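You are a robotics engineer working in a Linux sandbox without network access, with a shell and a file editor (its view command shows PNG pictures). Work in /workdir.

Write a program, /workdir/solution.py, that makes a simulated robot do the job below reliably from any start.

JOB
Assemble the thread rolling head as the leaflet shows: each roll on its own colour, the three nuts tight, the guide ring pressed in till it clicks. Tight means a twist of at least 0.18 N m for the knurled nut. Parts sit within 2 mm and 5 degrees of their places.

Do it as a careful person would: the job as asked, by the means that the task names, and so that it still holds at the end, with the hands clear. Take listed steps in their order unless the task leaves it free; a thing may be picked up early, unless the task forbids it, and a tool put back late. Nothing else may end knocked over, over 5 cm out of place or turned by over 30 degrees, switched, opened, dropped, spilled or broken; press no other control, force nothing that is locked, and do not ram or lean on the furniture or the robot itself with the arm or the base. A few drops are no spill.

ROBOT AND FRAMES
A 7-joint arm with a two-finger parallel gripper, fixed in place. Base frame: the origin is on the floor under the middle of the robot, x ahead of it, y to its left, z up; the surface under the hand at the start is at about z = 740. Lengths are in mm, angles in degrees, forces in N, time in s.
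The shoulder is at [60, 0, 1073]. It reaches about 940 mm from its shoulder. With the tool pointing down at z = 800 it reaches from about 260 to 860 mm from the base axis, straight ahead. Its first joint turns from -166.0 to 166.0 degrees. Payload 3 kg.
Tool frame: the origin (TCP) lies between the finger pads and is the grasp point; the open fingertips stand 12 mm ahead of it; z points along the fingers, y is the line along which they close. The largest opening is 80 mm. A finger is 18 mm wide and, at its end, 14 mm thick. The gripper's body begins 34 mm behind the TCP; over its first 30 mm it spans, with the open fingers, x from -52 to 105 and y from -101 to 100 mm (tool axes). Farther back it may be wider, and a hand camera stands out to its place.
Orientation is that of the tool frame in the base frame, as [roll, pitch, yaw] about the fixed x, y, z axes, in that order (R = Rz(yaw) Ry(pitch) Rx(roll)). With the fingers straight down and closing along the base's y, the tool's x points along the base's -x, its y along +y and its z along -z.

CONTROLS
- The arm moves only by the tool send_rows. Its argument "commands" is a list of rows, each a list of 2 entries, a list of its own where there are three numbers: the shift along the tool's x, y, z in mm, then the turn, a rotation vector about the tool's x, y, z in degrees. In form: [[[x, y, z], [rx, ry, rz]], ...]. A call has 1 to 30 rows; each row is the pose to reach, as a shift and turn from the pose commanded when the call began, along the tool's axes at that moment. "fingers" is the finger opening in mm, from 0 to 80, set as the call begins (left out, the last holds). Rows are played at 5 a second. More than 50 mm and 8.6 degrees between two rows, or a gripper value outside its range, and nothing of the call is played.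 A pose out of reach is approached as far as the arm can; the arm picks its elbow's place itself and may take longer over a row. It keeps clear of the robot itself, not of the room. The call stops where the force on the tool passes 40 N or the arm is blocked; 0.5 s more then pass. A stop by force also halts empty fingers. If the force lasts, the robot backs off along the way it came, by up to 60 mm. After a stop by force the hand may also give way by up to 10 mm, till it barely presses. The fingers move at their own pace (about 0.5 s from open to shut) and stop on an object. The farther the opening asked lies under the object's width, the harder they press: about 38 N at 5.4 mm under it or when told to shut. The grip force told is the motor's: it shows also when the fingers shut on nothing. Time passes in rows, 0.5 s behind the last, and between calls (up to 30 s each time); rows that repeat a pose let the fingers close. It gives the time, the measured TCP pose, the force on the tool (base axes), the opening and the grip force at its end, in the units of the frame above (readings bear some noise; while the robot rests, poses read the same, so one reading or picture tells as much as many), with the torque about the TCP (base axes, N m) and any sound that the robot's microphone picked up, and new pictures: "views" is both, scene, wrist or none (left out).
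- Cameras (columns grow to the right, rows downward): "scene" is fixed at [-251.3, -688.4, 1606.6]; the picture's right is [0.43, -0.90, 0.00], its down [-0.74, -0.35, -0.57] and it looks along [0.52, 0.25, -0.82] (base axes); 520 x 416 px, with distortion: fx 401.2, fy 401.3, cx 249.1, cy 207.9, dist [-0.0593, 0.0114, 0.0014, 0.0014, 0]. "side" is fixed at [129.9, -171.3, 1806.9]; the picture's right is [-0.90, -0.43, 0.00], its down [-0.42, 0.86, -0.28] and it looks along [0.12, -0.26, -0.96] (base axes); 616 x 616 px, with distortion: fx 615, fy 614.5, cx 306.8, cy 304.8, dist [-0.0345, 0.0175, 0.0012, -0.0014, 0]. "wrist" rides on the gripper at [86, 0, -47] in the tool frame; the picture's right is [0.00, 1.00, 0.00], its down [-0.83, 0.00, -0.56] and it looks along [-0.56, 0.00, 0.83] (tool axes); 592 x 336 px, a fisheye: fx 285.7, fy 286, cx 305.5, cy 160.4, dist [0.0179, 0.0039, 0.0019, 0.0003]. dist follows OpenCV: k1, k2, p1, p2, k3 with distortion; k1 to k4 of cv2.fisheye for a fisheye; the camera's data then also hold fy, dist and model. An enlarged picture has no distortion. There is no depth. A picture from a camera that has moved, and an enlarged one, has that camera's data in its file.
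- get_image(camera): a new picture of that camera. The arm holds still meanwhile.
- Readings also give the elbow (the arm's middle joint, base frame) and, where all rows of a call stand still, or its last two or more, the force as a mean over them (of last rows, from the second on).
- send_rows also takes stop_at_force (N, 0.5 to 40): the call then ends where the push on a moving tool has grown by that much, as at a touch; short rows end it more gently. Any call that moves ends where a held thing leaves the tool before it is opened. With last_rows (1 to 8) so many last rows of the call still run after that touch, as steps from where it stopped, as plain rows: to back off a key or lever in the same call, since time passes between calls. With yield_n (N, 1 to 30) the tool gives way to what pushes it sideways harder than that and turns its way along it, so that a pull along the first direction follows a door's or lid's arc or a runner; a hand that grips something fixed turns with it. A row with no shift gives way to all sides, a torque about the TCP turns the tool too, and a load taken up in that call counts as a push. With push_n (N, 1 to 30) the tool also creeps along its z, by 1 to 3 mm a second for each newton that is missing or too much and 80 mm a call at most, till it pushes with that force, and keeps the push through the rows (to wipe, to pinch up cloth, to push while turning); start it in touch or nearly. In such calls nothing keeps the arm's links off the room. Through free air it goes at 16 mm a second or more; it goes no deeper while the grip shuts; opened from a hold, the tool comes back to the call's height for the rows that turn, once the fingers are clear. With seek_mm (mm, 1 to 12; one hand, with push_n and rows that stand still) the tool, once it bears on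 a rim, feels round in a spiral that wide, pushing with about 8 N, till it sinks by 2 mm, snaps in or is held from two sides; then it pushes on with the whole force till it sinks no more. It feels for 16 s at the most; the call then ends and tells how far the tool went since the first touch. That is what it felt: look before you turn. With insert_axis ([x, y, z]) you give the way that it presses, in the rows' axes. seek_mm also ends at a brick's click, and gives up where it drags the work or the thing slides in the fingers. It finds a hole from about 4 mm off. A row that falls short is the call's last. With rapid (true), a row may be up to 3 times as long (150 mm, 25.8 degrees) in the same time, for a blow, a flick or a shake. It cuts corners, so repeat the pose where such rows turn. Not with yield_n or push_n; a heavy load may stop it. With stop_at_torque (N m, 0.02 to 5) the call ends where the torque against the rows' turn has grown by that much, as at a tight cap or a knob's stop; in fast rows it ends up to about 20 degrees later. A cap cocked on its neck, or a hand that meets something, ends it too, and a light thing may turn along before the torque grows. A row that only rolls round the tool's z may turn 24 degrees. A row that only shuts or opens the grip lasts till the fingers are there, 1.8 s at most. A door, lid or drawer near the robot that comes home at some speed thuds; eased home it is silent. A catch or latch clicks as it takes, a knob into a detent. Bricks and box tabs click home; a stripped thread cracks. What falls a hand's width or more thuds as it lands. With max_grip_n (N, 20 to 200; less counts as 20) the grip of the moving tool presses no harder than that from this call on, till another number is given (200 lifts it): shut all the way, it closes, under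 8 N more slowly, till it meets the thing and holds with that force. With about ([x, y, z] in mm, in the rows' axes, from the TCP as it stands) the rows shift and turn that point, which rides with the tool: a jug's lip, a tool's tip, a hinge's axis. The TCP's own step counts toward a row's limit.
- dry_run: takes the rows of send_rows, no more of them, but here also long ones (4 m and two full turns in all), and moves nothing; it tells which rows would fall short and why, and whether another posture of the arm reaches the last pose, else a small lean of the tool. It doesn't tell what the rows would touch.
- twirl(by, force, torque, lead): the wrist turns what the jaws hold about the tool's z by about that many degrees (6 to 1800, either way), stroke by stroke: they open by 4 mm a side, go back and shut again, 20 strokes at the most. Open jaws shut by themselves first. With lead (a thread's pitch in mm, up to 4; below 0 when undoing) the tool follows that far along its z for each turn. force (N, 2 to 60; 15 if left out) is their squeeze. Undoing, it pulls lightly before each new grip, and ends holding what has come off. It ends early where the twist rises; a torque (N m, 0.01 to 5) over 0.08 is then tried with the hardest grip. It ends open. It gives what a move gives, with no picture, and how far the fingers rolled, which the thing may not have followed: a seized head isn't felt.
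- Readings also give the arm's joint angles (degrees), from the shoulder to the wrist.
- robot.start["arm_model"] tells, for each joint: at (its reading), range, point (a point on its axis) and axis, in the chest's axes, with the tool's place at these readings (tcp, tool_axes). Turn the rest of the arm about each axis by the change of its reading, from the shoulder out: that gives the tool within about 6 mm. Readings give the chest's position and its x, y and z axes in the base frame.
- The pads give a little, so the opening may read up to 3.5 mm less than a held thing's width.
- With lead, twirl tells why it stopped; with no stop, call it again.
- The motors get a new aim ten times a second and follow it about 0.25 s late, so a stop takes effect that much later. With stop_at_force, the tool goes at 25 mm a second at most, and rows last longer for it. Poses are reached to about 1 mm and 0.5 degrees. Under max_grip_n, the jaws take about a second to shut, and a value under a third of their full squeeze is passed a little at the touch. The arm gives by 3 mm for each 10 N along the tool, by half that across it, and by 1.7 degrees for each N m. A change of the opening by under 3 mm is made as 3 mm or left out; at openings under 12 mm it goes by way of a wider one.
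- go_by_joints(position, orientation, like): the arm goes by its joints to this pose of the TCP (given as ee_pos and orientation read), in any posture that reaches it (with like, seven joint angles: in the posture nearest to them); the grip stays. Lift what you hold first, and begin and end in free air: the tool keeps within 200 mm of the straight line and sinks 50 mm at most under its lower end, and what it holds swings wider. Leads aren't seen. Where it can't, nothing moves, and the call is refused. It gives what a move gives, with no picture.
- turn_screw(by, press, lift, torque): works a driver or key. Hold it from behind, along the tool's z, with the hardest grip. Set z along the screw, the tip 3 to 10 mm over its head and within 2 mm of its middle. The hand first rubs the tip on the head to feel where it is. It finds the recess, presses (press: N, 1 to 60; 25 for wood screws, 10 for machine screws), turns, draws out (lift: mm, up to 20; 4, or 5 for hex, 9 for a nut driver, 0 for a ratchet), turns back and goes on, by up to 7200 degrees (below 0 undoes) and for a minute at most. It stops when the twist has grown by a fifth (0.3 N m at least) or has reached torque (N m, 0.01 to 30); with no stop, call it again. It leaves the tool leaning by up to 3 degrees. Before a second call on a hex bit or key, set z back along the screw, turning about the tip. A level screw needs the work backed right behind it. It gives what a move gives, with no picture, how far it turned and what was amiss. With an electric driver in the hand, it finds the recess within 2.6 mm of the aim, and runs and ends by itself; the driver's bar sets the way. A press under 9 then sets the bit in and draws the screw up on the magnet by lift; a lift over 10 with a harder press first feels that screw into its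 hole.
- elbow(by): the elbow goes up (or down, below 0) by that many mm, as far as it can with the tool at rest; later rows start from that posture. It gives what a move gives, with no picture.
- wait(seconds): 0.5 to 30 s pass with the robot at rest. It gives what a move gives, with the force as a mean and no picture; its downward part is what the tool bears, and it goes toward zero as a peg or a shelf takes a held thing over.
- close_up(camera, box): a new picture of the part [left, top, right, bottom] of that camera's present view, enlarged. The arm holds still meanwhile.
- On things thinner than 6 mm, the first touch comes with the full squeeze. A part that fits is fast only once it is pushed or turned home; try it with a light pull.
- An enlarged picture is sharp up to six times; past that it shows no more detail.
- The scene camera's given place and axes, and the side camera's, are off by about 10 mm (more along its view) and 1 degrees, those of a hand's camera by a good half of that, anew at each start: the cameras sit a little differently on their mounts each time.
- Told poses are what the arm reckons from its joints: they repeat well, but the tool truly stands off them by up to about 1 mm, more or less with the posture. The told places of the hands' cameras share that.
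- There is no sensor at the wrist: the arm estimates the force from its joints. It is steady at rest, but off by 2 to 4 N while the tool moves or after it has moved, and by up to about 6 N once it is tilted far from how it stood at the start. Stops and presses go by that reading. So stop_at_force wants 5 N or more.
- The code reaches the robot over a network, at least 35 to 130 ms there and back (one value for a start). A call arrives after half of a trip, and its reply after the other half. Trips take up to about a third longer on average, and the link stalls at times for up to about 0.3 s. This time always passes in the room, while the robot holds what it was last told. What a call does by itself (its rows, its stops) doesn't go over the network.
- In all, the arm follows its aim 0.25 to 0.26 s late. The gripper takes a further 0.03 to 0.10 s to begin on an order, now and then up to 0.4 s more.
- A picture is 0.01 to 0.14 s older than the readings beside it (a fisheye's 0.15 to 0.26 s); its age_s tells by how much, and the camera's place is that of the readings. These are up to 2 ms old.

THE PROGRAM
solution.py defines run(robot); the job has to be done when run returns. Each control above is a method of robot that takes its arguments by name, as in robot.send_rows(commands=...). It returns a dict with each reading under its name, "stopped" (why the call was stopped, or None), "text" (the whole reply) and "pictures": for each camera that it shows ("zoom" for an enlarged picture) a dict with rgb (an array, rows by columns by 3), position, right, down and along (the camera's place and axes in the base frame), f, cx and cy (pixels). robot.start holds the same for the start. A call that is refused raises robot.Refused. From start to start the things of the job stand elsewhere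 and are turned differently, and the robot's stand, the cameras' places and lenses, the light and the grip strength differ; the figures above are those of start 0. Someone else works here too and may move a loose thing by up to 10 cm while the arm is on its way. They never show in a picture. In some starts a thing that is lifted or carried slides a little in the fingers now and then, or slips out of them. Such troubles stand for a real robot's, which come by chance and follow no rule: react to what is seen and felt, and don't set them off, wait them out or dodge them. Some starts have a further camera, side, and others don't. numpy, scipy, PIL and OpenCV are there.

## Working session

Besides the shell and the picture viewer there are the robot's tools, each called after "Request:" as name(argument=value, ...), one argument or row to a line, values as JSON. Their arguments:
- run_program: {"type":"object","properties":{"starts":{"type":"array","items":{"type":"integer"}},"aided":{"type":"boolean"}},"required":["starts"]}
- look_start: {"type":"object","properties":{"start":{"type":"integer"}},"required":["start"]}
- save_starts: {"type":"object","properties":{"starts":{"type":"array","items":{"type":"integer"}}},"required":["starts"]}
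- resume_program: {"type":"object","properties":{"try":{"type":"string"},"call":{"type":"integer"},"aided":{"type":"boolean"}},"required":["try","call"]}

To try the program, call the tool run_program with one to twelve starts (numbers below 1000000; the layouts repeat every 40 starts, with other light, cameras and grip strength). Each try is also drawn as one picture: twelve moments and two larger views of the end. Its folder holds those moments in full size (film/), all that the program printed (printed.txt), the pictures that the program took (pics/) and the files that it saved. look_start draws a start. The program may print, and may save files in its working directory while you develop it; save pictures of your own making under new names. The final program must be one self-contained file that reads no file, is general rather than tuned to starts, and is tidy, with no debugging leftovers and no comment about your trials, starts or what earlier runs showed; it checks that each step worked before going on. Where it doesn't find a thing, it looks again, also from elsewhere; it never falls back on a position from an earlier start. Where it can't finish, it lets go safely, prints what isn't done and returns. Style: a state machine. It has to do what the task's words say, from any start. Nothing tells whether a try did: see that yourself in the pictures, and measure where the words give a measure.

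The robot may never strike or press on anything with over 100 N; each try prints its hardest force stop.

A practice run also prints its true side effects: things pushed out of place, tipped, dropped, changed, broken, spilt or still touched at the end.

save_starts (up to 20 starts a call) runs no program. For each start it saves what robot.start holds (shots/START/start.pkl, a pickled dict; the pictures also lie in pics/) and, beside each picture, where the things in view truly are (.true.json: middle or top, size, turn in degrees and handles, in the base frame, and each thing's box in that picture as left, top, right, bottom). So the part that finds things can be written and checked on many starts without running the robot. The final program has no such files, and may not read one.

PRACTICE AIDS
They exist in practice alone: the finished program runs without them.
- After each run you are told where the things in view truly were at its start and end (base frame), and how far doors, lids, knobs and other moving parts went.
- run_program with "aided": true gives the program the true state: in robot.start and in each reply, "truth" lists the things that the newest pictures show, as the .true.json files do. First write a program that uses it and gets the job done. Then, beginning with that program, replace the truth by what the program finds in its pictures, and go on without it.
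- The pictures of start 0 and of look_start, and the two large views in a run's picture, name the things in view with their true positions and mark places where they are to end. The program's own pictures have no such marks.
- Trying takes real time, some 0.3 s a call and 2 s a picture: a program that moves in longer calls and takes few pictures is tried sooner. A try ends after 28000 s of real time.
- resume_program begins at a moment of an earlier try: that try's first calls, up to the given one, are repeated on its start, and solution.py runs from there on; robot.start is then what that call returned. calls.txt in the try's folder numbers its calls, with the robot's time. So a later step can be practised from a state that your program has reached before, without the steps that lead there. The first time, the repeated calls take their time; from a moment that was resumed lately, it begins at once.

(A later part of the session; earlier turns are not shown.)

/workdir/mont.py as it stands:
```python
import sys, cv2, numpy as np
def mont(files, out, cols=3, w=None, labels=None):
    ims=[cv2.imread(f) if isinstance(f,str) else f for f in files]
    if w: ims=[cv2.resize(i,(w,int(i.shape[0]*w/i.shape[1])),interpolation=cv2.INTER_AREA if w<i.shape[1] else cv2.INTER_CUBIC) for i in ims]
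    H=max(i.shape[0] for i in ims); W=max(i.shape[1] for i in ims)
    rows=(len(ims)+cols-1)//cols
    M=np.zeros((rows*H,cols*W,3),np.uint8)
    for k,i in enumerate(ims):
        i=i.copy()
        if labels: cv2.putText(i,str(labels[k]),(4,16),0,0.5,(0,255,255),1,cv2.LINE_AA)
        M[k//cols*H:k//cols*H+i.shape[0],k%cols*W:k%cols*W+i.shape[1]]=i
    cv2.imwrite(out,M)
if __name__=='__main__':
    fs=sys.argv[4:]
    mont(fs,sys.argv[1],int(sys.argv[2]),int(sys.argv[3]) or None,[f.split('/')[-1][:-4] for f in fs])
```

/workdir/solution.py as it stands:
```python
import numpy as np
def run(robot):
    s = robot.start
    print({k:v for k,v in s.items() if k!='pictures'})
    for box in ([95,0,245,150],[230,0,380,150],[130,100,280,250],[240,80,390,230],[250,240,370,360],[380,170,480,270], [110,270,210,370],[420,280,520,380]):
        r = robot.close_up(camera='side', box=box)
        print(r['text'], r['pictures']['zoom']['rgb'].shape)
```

View /workdir/v/a.png

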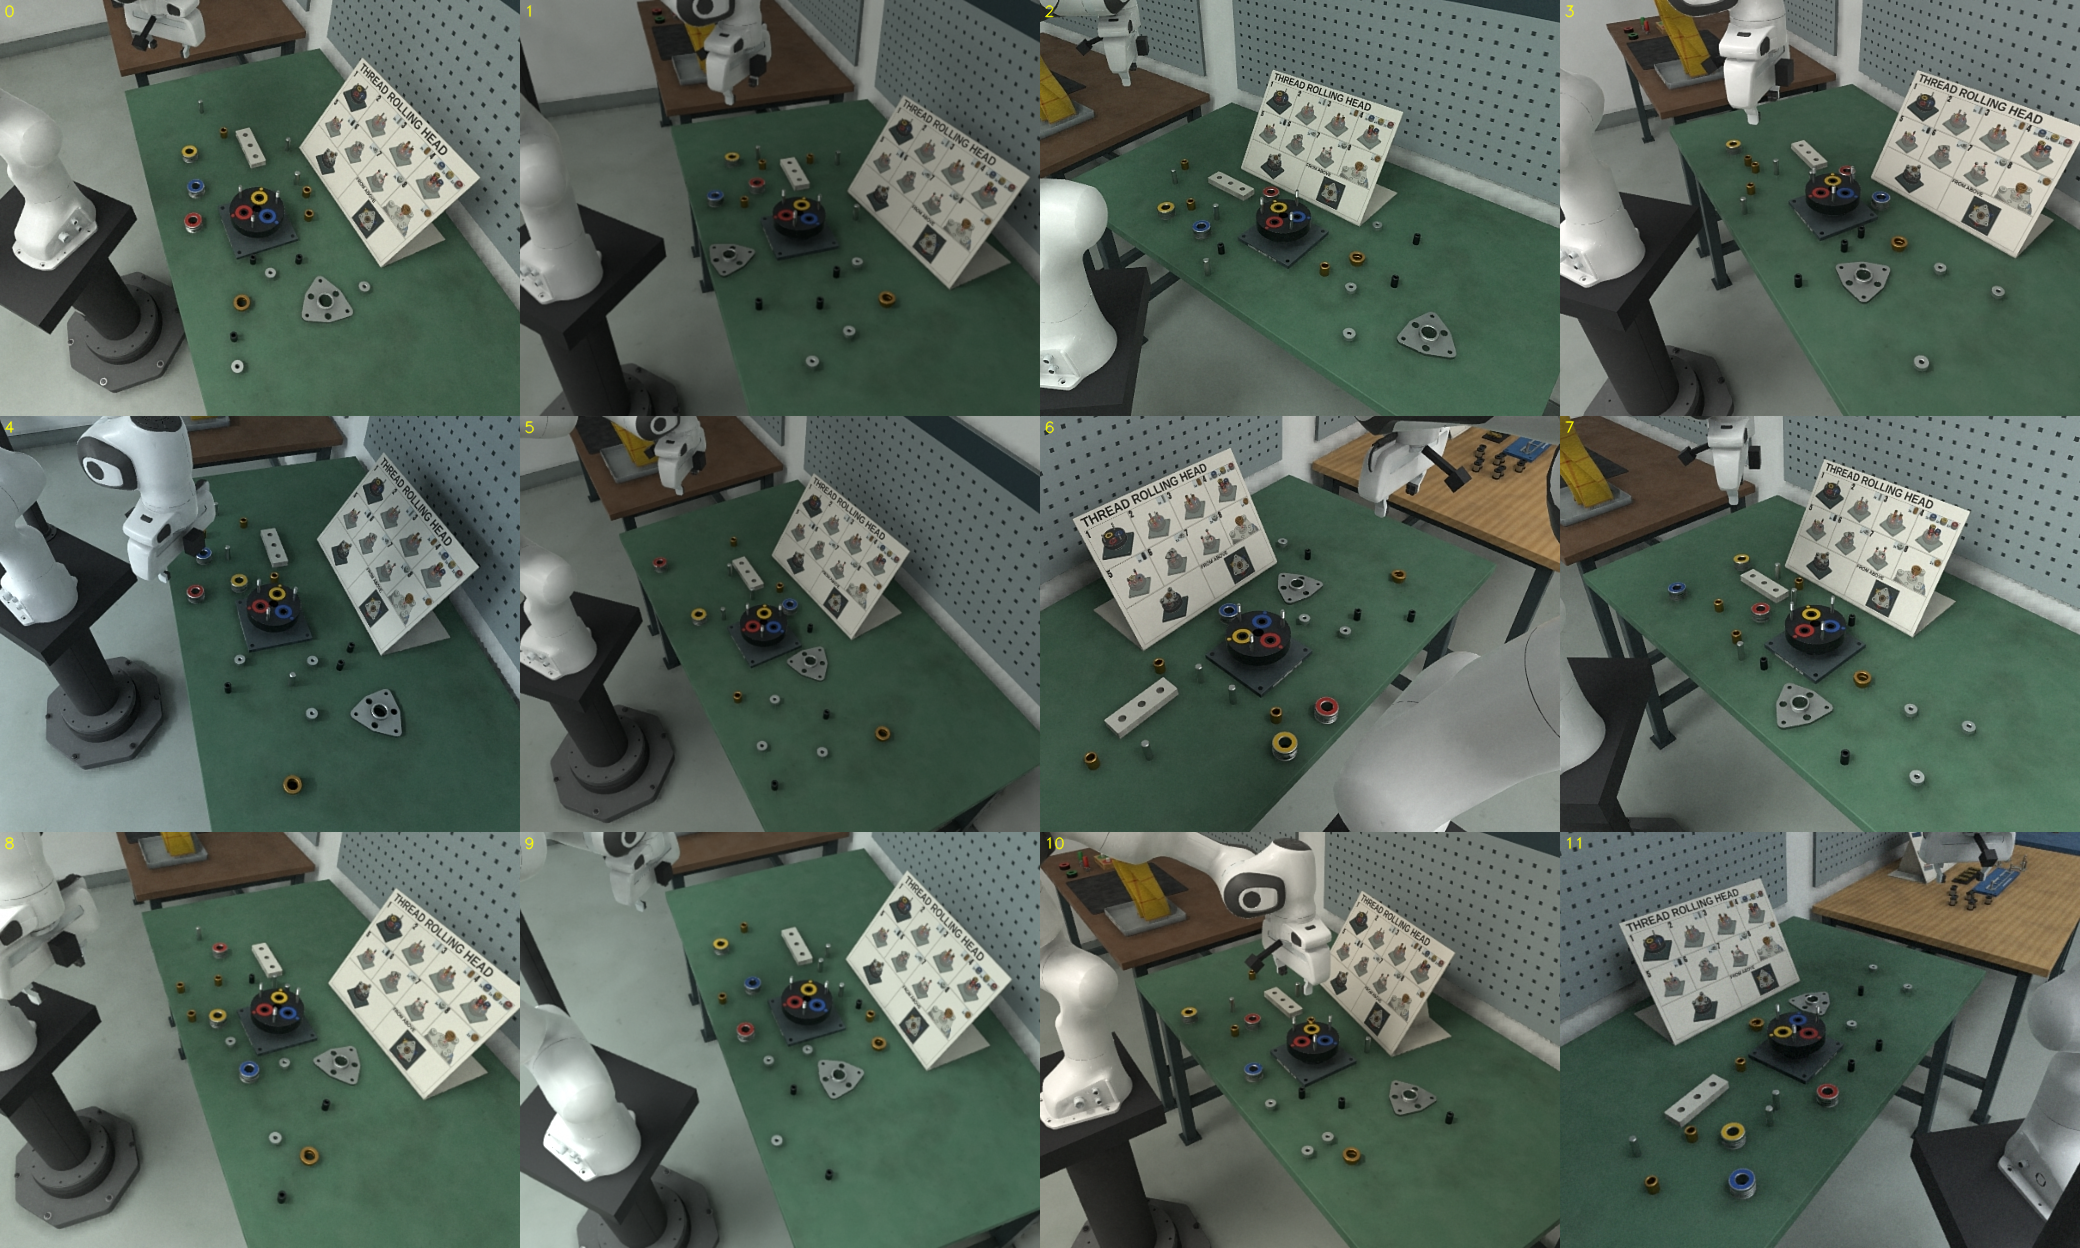

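View /workdir/v/b.png

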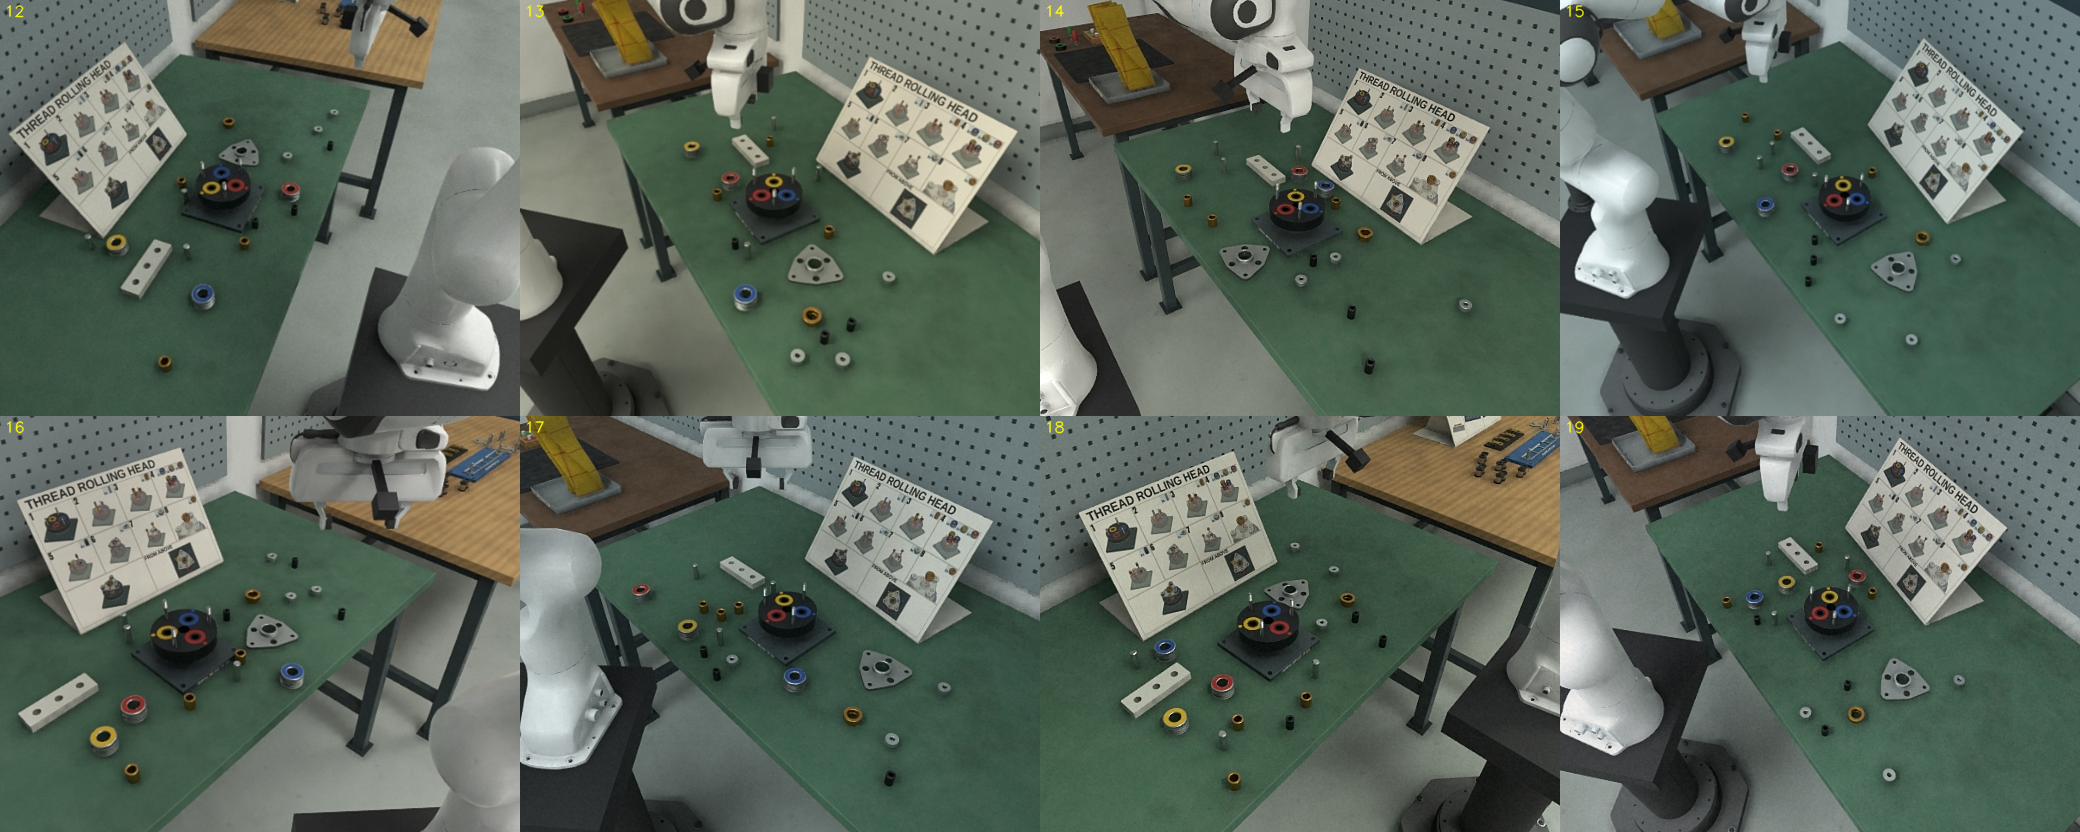

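```bash
cd /workdir; python3 - <<'EOF'
import json, numpy as np, collections
names=collections.Counter()
for i in range(20):
    T={}
    for c in ('scene','side','wrist'):
        t=json.load(open(f'shots/{i}/pics/000_{c}.true.json'))
        for th in t['things']:
            T[(th['name'],tuple(th.get('centre',th.get('top'))))]=th
    P=np.array([k[1] for k in T])
    r=np.hypot(P[:,0],P[:,1]); az=np.degrees(np.arctan2(P[:,1],P[:,0]))
    D=np.linalg.norm(P[:,None,:2]-P[None,:,:2],axis=2)+np.eye(len(P))*1e3
    rad=np.array([th['size'][0]/2 for th in T.values()])
    G=D-rad[:,None]-rad[None]
    print(i,len(T),'r',r.min().round(),r.max().round(),'az',az.min().round(),az.max().round(),'mind',D.min().round(),'gap',G.min().round(), set(th['foot_top_z'][0] for th in T.values()), set(th['tilt'] for th in T.values()))
    for th in T.values(): names[(th['name'],tuple(th['size']),tuple(th.keys()))]+=1
for k,v in names.items(): print(k,v)
EOF
```

```text
0 16 r 360.0 774.0 az -98.0 -12.0 mind 46.0 gap 28.0 {740.0} {0}
1 16 r 414.0 844.0 az 5.0 77.0 mind 50.0 gap 32.0 {740.0} {0}
2 16 r 354.0 842.0 az -3.0 71.0 mind 66.0 gap 33.0 {740.0} {0}
3 16 r 361.0 876.0 az -6.0 75.0 mind 44.0 gap 22.0 {740.0} {0}
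4 16 r 440.0 943.0 az 3.0 65.0 mind 58.0 gap 38.0 {740.0} {0}
5 16 r 423.0 807.0 az -15.0 69.0 mind 71.0 gap 42.0 {740.0} {0}
6 16 r 313.0 895.0 az -57.0 20.0 mind 63.0 gap 35.0 {740.0} {0}
7 16 r 424.0 806.0 az -7.0 68.0 mind 58.0 gap 40.0 {740.0} {0}
8 16 r 500.0 878.0 az -3.0 66.0 mind 52.0 gap 35.0 {740.0} {0}
9 16 r 434.0 818.0 az 15.0 91.0 mind 49.0 gap 30.0 {740.0} {0}
10 16 r 394.0 865.0 az -51.0 22.0 mind 57.0 gap 28.0 {740.0} {0}
11 16 r 460.0 800.0 az 4.0 80.0 mind 46.0 gap 32.0 {740.0} {0}
12 16 r 434.0 772.0 az -59.0 26.0 mind 60.0 gap 31.0 {740.0} {0}
13 16 r 490.0 823.0 az -0.0 70.0 mind 44.0 gap 28.0 {740.0} {0}
14 16 r 503.0 916.0 az -28.0 42.0 mind 51.0 gap 30.0 {740.0} {0}
15 16 r 393.0 824.0 az -7.0 72.0 mind 61.0 gap 45.0 {740.0} {0}
16 16 r 482.0 899.0 az 5.0 63.0 mind 45.0 gap 29.0 {740.0} {0}
17 16 r 308.0 748.0 az -98.0 -6.0 mind 48.0 gap 26.0 {740.0} {0}
18 16 r 391.0 894.0 az -0.0 59.0 mind 52.0 gap 34.0 {740.0} {0}
19 16 r 384.0 794.0 az -3.0 64.0 mind 45.0 gap 29.0 {740.0} {0}
('roll spindle', (14.0, 14.0, 47.0), ('name', 'centre', 'size', 'yaw', 'tilt', 'foot_top_z', 'box')) 57
('bronze bush', (22.0, 22.0, 26.0), ('name', 'centre', 'size', 'yaw', 'tilt', 'foot_top_z', 'box')) 57
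('red thread roll', (45.0, 45.0, 26.0), ('name', 'centre', 'size', 'yaw', 'tilt', 'foot_top_z', 'box')) 20
('spacer sleeve', (16.0, 16.0, 27.0), ('name', 'centre', 'size', 'yaw', 'tilt', 'foot_top_z')) 6
('yellow thread roll', (45.0, 45.0, 26.0), ('name', 'centre', 'size', 'yaw', 'tilt', 'foot_top_z', 'box')) 19
('blue thread roll', (45.0, 45.0, 26.0), ('name', 'centre', 'size', 'yaw', 'tilt', 'foot_top_z', 'box')) 19
('head plate', (114.0, 110.0, 17.0), ('name', 'centre', 'size', 'yaw', 'tilt', 'foot_top_z')) 1
('knurled nut', (26.0, 26.0, 17.0), ('name', 'centre', 'size', 'yaw', 'tilt', 'foot_top_z')) 6
('spacer sleeve', (16.0, 16.0, 27.0), ('name', 'centre', 'size', 'yaw', 'tilt', 'foot_top_z', 'box')) 54
('head plate', (114.0, 110.0, 17.0), ('name', 'centre', 'size', 'yaw', 'tilt', 'foot_top_z', 'box')) 19
('knurled nut', (26.0, 26.0, 17.0), ('name', 'centre', 'size', 'yaw', 'tilt', 'foot_top_z', 'box')) 54
('bronze bush', (22.0, 22.0, 26.0), ('name', 'centre', 'size', 'yaw', 'tilt', 'foot_top_z')) 3
('roll spindle', (14.0, 14.0, 47.0), ('name', 'centre', 'size', 'yaw', 'tilt', 'foot_top_z')) 3
('yellow thread roll', (45.0, 45.0, 26.0), ('name', 'centre', 'size', 'yaw', 'tilt', 'foot_top_z')) 1
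('blue thread roll', (45.0, 45.0, 26.0), ('name', 'centre', 'size', 'yaw', 'tilt', 'foot_top_z')) 1
```

Request:
look_start(
  start=6,
)

```text
time_s: 0.0
ee_pos: [329.1, -356.0, 1112.4]
orientation: [180.0, 0.0, -179.9]
force: [0.0, 0.0, 0.0]
moment: [0.0, 0.0, 0.0]
grip_width: 79.9
finger_force: 0.0
joint angles: [0.5, -29.3, -46.8, 132.0, -22.2, 70.5, -34.6]
elbow: [-44.9, -60.9, 1375.8]
chest position: [-0.0, -0.1, 1073.0]
chest axes: [[1.0, 0.0, 0.0], [0.0, 1.0, 0.0], [0.0, 0.0, 1.0]]
pictures: runs/003_start6/pics/000_scene.png, runs/003_start6/pics/000_wrist.png, runs/003_start6/pics/000_side.png
```

```bash
cd /workdir; cat > kin.py <<'EOF'
import pickle, json, numpy as np
from scipy.spatial.transform import Rotation as Rot
s=pickle.load(open('shots/0/start.pkl','rb'))
print(s['pictures']['wrist']['position'],s['pictures']['wrist']['right'],s['pictures']['wrist']['along'])
for i in range(20):
    t=json.load(open(f'shots/{i}/pics/000_scene.true.json'))['things']
    r=sorted([(round(np.hypot(th['centre'][0]-60,th['centre'][1])),th['name'].split()[-1]) for th in t])
    s=pickle.load(open(f'shots/{i}/start.pkl','rb'))
    w=s['pictures']['wrist']; R=Rot.from_euler('xyz',s['orientation'],degrees=True).as_matrix()
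    print(i,r[:2],r[-4:], (R.T@(w['position']-s['ee_pos'])).round(1), (R.T@w['along']).round(3), w['cx'],w['cy'],w['f'],w['dist'])
EOF
python3 kin.py
```

```text
[ 368.1 -115.7 1081.6] [4.e-04 1.e+00 3.e-04] [ 0.562   0.     -0.8272]
0 [(334, 'roll'), (341, 'roll')] [(629, 'bush'), (629, 'spindle'), (679, 'plate'), (761, 'nut')] [ 86.3   1.  -47.8] [-0.562 -0.     0.827] 305.5 160.4 285.7 [0.0179 0.0039 0.0019 0.0003]
1 [(366, 'plate'), (427, 'roll')] [(672, 'nut'), (721, 'spindle'), (760, 'bush'), (817, 'spindle')] [ 86.9   0.2 -48. ] [-0.562 -0.001  0.827] 305.5 160.4 285.7 [0.0179 0.0039 0.0019 0.0003]
2 [(304, 'spindle'), (370, 'sleeve')] [(664, 'sleeve'), (689, 'plate'), (728, 'nut'), (784, 'sleeve')] [ 85.   -0.8 -47.9] [-0.562  0.001  0.827] 305.5 160.4 285.7 [0.0179 0.0039 0.0019 0.0003]
3 [(316, 'spindle'), (371, 'bush')] [(640, 'roll'), (683, 'nut'), (710, 'nut'), (817, 'nut')] [ 86.    1.1 -47.9] [-0.564  0.001  0.826] 305.5 160.4 285.7 [0.0179 0.0039 0.0019 0.0003]
4 [(389, 'roll'), (429, 'roll')] [(742, 'nut'), (770, 'sleeve'), (788, 'sleeve'), (883, 'plate')] [ 84.9   0.6 -47.8] [-0.562  0.001  0.827] 305.5 160.4 285.7 [0.0179 0.0039 0.0019 0.0003]
5 [(374, 'roll'), (405, 'roll')] [(680, 'sleeve'), (688, 'sleeve'), (728, 'sleeve'), (748, 'nut')] [ 86.2   0.8 -47.6] [-0.562  0.001  0.827] 305.5 160.4 285.7 [0.0179 0.0039 0.0019 0.0003]
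6 [(254, 'roll'), (292, 'roll')] [(615, 'roll'), (675, 'plate'), (782, 'sleeve'), (847, 'nut')] [ 86.2  -1.2 -47.8] [-0.561 -0.     0.828] 305.5 160.4 285.7 [0.0179 0.0039 0.0019 0.0003]
7 [(374, 'spindle'), (397, 'bush')] [(644, 'bush'), (645, 'sleeve'), (647, 'nut'), (746, 'nut')] [ 85.2  -0.8 -47.6] [-0.561  0.001  0.828] 305.5 160.4 285.7 [0.0179 0.0039 0.0019 0.0003]
8 [(461, 'bush'), (464, 'bush')] [(727, 'spindle'), (756, 'sleeve'), (784, 'sleeve'), (822, 'plate')] [ 85.2   1.4 -47.6] [-0.562 -0.002  0.827] 305.5 160.4 285.7 [0.0179 0.0039 0.0019 0.0003]
9 [(380, 'nut'), (424, 'nut')] [(725, 'sleeve'), (740, 'spindle'), (768, 'bush'), (800, 'spindle')] [ 86.7   0.1 -47.5] [-0.564  0.001  0.826] 305.5 160.4 285.7 [0.0179 0.0039 0.0019 0.0003]
10 [(339, 'roll'), (370, 'roll')] [(625, 'spindle'), (669, 'spindle'), (731, 'plate'), (819, 'sleeve')] [ 87.1   0.1 -47.8] [-0.563 -0.     0.826] 305.5 160.4 285.7 [0.0179 0.0039 0.0019 0.0003]
11 [(422, 'sleeve'), (422, 'sleeve')] [(662, 'plate'), (702, 'bush'), (740, 'nut'), (748, 'spindle')] [ 84.6  -0.3 -47.9] [-0.563 -0.001  0.827] 305.5 160.4 285.7 [0.0179 0.0039 0.0019 0.0003]
12 [(384, 'sleeve'), (396, 'bush')] [(649, 'nut'), (655, 'roll'), (712, 'spindle'), (726, 'nut')] [ 84.9   1.1 -48.1] [-0.562 -0.002  0.827] 305.5 160.4 285.7 [0.0179 0.0039 0.0019 0.0003]
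13 [(438, 'sleeve'), (449, 'roll')] [(721, 'spindle'), (727, 'bush'), (739, 'nut'), (796, 'spindle')] [ 85.9  -1.7 -47.8] [-0.564  0.001  0.826] 305.5 160.4 285.7 [0.0179 0.0039 0.0019 0.0003]
14 [(444, 'plate'), (484, 'bush')] [(775, 'nut'), (777, 'roll'), (788, 'spindle'), (862, 'spindle')] [ 86.2  -1.  -47.7] [-0.563  0.     0.827] 305.5 160.4 285.7 [0.0179 0.0039 0.0019 0.0003]
15 [(345, 'roll'), (413, 'sleeve')] [(614, 'plate'), (658, 'bush'), (664, 'nut'), (765, 'nut')] [ 84.8  -1.2 -47.8] [-0.563  0.     0.826] 305.5 160.4 285.7 [0.0179 0.0039 0.0019 0.0003]
16 [(427, 'roll'), (487, 'spindle')] [(722, 'spindle'), (762, 'spindle'), (798, 'sleeve'), (841, 'nut')] [ 86.7  -0.4 -47.9] [-0.562  0.     0.827] 305.5 160.4 285.7 [0.0179 0.0039 0.0019 0.0003]
17 [(277, 'sleeve'), (286, 'roll')] [(618, 'sleeve'), (619, 'nut'), (624, 'plate'), (741, 'nut')] [ 84.3   0.3 -48.2] [-0.56   0.001  0.828] 305.5 160.4 285.7 [0.0179 0.0039 0.0019 0.0003]
18 [(336, 'sleeve'), (412, 'sleeve')] [(691, 'nut'), (749, 'roll'), (794, 'roll'), (847, 'spindle')] [ 84.3   0.3 -47.9] [-0.562 -0.001  0.827] 305.5 160.4 285.7 [0.0179 0.0039 0.0019 0.0003]
19 [(360, 'bush'), (365, 'sleeve')] [(658, 'roll'), (671, 'spindle'), (673, 'bush'), (736, 'nut')] [ 85.9   1.4 -47.9] [-0.563 -0.001  0.826] 305.5 160.4 285.7 [0.0179 0.0039 0.0019 0.0003]
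```

```bash
cd /workdir; mkdir -p src; cat > src/xbase.py <<'EOF'
import pickle
import numpy as np
from scipy.spatial.transform import Rotation as Rot

def rot(axis, deg):
    return Rot.from_rotvec(np.radians(deg) * np.asarray(axis, float)).as_matrix()

def down(heading, lean=0.0):
    """Tool axes: fingers down, camera looking toward heading; lean > 0 swings the fingers toward the heading."""
    return rot([0, 0, 1], heading) @ rot([0, 1, 0], -lean) @ np.diag([-1.0, 1.0, -1.0])

class Arm:
    def __init__(self, robot):
        self.robot = robot
        self.log = []
        self.take(robot.start)
    def take(self, r):
        self.r = r
        self.p = np.array(r['ee_pos'], float)
        self.R = Rot.from_euler('xyz', r['orientation'], degrees=True).as_matrix()
        return r
    def rows(self, p, R, step=45, turn=8):
        d = self.R.T @ (np.asarray(p) - self.p)
        w = Rot.from_matrix(self.R.T @ R).as_rotvec(degrees=True)
        n = int(max(1, np.ceil(np.linalg.norm(d) / step), np.ceil(np.linalg.norm(w) / turn)))
        return [[(d * k / n).tolist(), (w * k / n).tolist()] for k in range(1, n + 1)]
    def go(self, p, R=None, step=45, **kw):
        R = self.R if R is None else R
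        while True:
            rows = self.rows(p, R, step)
            r = self.take(self.robot.send_rows(commands=rows[:30], **kw))
            if len(rows) <= 30 or r['stopped']:
                return r
    def pic(self, box=None):
        if box is None:
            r = self.robot.get_image(camera='wrist'); c = r['pictures']['wrist']
        else:
            r = self.robot.close_up(camera='wrist', box=[int(v) for v in box]); c = r['pictures']['zoom']
        self.log.append(dict(cam=c, p=self.p.copy(), R=self.R.copy(), truth=r.get('truth'), q=self.r['joint angles'], box=box))
        return c
    def save(self):
        pickle.dump(self.log, open('log.pkl', 'wb'))
CAM = np.array([86, 0, -47.5])
def view_pose(target, heading, elev_lean, dist):
    """Pose with the camera axis on target; elev_lean: lean of the tool."""
    R = down(heading, elev_lean)
    along = R @ np.array([-0.562, 0, 0.827])
    return np.asarray(target) - dist * along - R @ CAM, R
EOF
cat src/xbase.py > solution.py; cat >> solution.py <<'EOF'
def run(robot):
    a = Arm(robot)
    body = np.array([285., -450., 790.])
    az = -63
    for h, lean, dist in ((az, -34, 260), (az, 0, 230), (az+70, -10, 230), (az-70, -10, 230), (az+35, 15, 260), (az-110, -15, 230)):
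        p, R = view_pose(body, h, lean, dist)
        r = a.go(p, R)
        print(p.round(1), r['text'])
        a.pic()
        c = a.pic([305-148, 160-120, 305+148, 160+120])
        print({k: v for k, v in c.items() if k != 'rgb'}, c['rgb'].shape)
        print([(t['name'], t.get('centre')) for t in a.log[-1]['truth'] or []])
    a.save()
EOF
```

```text
(no output)
```

Request:
run_program(
  starts=[0],
  aided=true,
)

```text
start 0: the program ran to its end; ended at 19 s after 18 calls; force stops 0; side effects: none; picture: runs/004_start0/film.png
truly, at the start (base frame, mm): roll spindle middle [525.0, -423.0, 763.0], turned 14.0 degrees; bronze bush middle [395.0, -532.0, 753.0], turned 31.0 degrees; red thread roll middle [182.0, -311.0, 753.0], turned 100.0 degrees; spacer sleeve middle [153.0, -491.0, 753.0], turned 92.0 degrees; roll spindle middle [560.0, -116.0, 763.0], turned -8.0 degrees; bronze bush middle [327.0, -564.0, 753.0], turned 53.0 degrees; yellow thread roll middle [380.0, -182.0, 753.0], turned 165.0 degrees; spacer sleeve middle [-30.0, -533.0, 753.0], turned 85.0 degrees; roll spindle middle [419.0, -493.0, 763.0], turned 48.0 degrees; bronze bush middle [496.0, -230.0, 753.0], turned 173.0 degrees; blue thread roll middle [279.0, -262.0, 753.0], turned -169.0 degrees; spacer sleeve middle [201.0, -588.0, 753.0], turned -144.0 degrees; head plate middle [122.0, -676.0, 748.0], turned 62.0 degrees; knurled nut middle [139.0, -542.0, 748.0], turned 119.0 degrees; knurled nut middle [-81.0, -567.0, 748.0], turned 178.0 degrees; knurled nut middle [199.0, -748.0, 748.0], turned 99.0 degrees
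truly, at the end (base frame, mm): roll spindle middle [525.0, -423.0, 763.0], turned 14.0 degrees; bronze bush middle [395.0, -532.0, 753.0], turned 31.0 degrees; red thread roll middle [182.0, -311.0, 753.0], turned 100.0 degrees; spacer sleeve middle [153.0, -491.0, 753.0], turned 92.0 degrees; roll spindle middle [560.0, -116.0, 763.0], turned -8.0 degrees; bronze bush middle [327.0, -564.0, 753.0], turned 53.0 degrees; yellow thread roll middle [380.0, -182.0, 753.0], turned 165.0 degrees; spacer sleeve middle [-30.0, -533.0, 753.0], turned 85.0 degrees; roll spindle middle [419.0, -493.0, 763.0], turned 48.0 degrees; bronze bush middle [496.0, -230.0, 753.0], turned 173.0 degrees; blue thread roll middle [279.0, -262.0, 753.0], turned -169.0 degrees; spacer sleeve middle [201.0, -588.0, 753.0], turned -144.0 degrees; head plate middle [122.0, -676.0, 748.0], turned 62.0 degrees; knurled nut middle [139.0, -542.0, 748.0], turned 119.0 degrees; knurled nut middle [-81.0, -567.0, 748.0], turned 178.0 degrees; knurled nut middle [199.0, -748.0, 748.0], turned 99.0 degrees
[-21.1, -44.0, 1386.1]
joints allow a turn about the tool's z of: [180.0, -210.0]
chest position: [0.0, 0.0, 1073.1]
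chest axes: [[1.0, 0.0, 0.0001], [0.0, 1.0, 0.0], [-0.0001, 0.0, 1.0]]
{'position': array([ 110.4, -357.2,  960. ]), 'right': array([0.4645, 0.8856, 0.002 ]), 'down': array([ 0.5777, -0.3048,  0.7572]), 'along': array([ 0.6711, -0.3506, -0.6532]), 'f': 489.9, 'cx': 297.0, 'cy': 296.7, 'age_s': 0.201} (592, 592, 3)
[('roll spindle', [525.0, -423.0, 763.0]), ('bronze bush', [395.0, -532.0, 753.0]), ('red thread roll', [182.0, -311.0, 753.0]), ('spacer sleeve', [153.0, -491.0, 753.0]), ('roll spindle', [560.0, -116.0, 763.0]), ('bronze bush', [327.0, -564.0, 753.0]), ('yellow thread roll', [380.0, -182.0, 753.0]), ('spacer sleeve', [-30.0, -533.0, 753.0]), ('roll spindle', [419.0, -493.0, 763.0]), ('bronze bush', [496.0, -230.0, 753.0]), ('blue thread roll', [279.0, -262.0, 753.0]), ('spacer sleeve', [201.0, -588.0, 753.0]), ('head plate', [122.0, -676.0, 748.0]), ('knurled nut', [139.0, -542.0, 748.0]), ('knurled nut', [-81.0, -567.0, 748.0]), ('knurled nut', [199.0, -748.0, 748.0])]
[ 289.8 -449.4  939. ] time_s: 19.3
ee_pos: [289.7, -449.6, 939.0]
orientation: [-179.9, -15.0, 6.6]
force: [-0.3, 1.4, 0.3]
moment: [-0.46, 0.18, 0.07]
grip_width: 80.0
finger_force: 0.1
joint angles: [-22.2, 4.0, -43.2, 137.6, 28.1, 38.3, 86.0]
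elbow: [114.1, -83.0, 1384.0]
joints allow a turn about the tool's z of: [30.0, -290.0]
chest position: [0.0, 0.1, 1073.1]
chest axes: [[1.0, 0.0, 0.0001], [0.0, 1.0, -0.0001], [-0.0001, 0.0001, 1.0]]
{'position': array([ 358.9, -440.4, 1007.5]), 'right': array([ 1.175e-01, -9.931e-01, -1.000e-04]), 'down': array([-0.938 , -0.1109,  0.3286]), 'along': array([-0.3263, -0.0384, -0.9445]), 'f': 489.9, 'cx': 297.0, 'cy': 296.7, 'age_s': 0.217} (592, 592, 3)
[('roll spindle', [525.0, -423.0, 763.0]), ('bronze bush', [395.0, -532.0, 753.0]), ('red thread roll', [182.0, -311.0, 753.0]), ('spacer sleeve', [153.0, -491.0, 753.0]), ('roll spindle', [560.0, -116.0, 763.0]), ('bronze bush', [327.0, -564.0, 753.0]), ('yellow thread roll', [380.0, -182.0, 753.0]), ('spacer sleeve', [-30.0, -533.0, 753.0]), ('roll spindle', [419.0, -493.0, 763.0]), ('bronze bush', [496.0, -230.0, 753.0]), ('blue thread roll', [279.0, -262.0, 753.0]), ('spacer sleeve', [201.0, -588.0, 753.0]), ('head plate', [122.0, -676.0, 748.0]), ('knurled nut', [139.0, -542.0, 748.0]), ('knurled nut', [-81.0, -567.0, 748.0]), ('knurled nut', [199.0, -748.0, 748.0])]
```

```bash
cd /workdir; ls runs/004_start0 runs/004_start0/pics; python3 mont.py v/a.png 3 0 runs/004_start0/pics/*zoom.png; python3 mont.py v/b.png 3 0 $(ls runs/004_start0/pics/*wrist.png | tail -6)
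```

```text
runs/004_start0:
calls.txt
film
film.png
log.pkl
pics
printed.txt
solution.py

runs/004_start0/pics:
000_scene.json
000_scene.png
000_side.json
000_side.png
000_wrist.json
000_wrist.png
002_wrist.json
002_wrist.png
003_zoom.json
003_zoom.png
005_wrist.json
005_wrist.png
006_zoom.json
006_zoom.png
009_wrist.json
009_wrist.png
010_zoom.json
010_zoom.png
012_wrist.json
012_wrist.png
013_zoom.json
013_zoom.png
016_wrist.json
016_wrist.png
017_zoom.json
017_zoom.png
019_wrist.json
019_wrist.png
020_zoom.json
020_zoom.png
```

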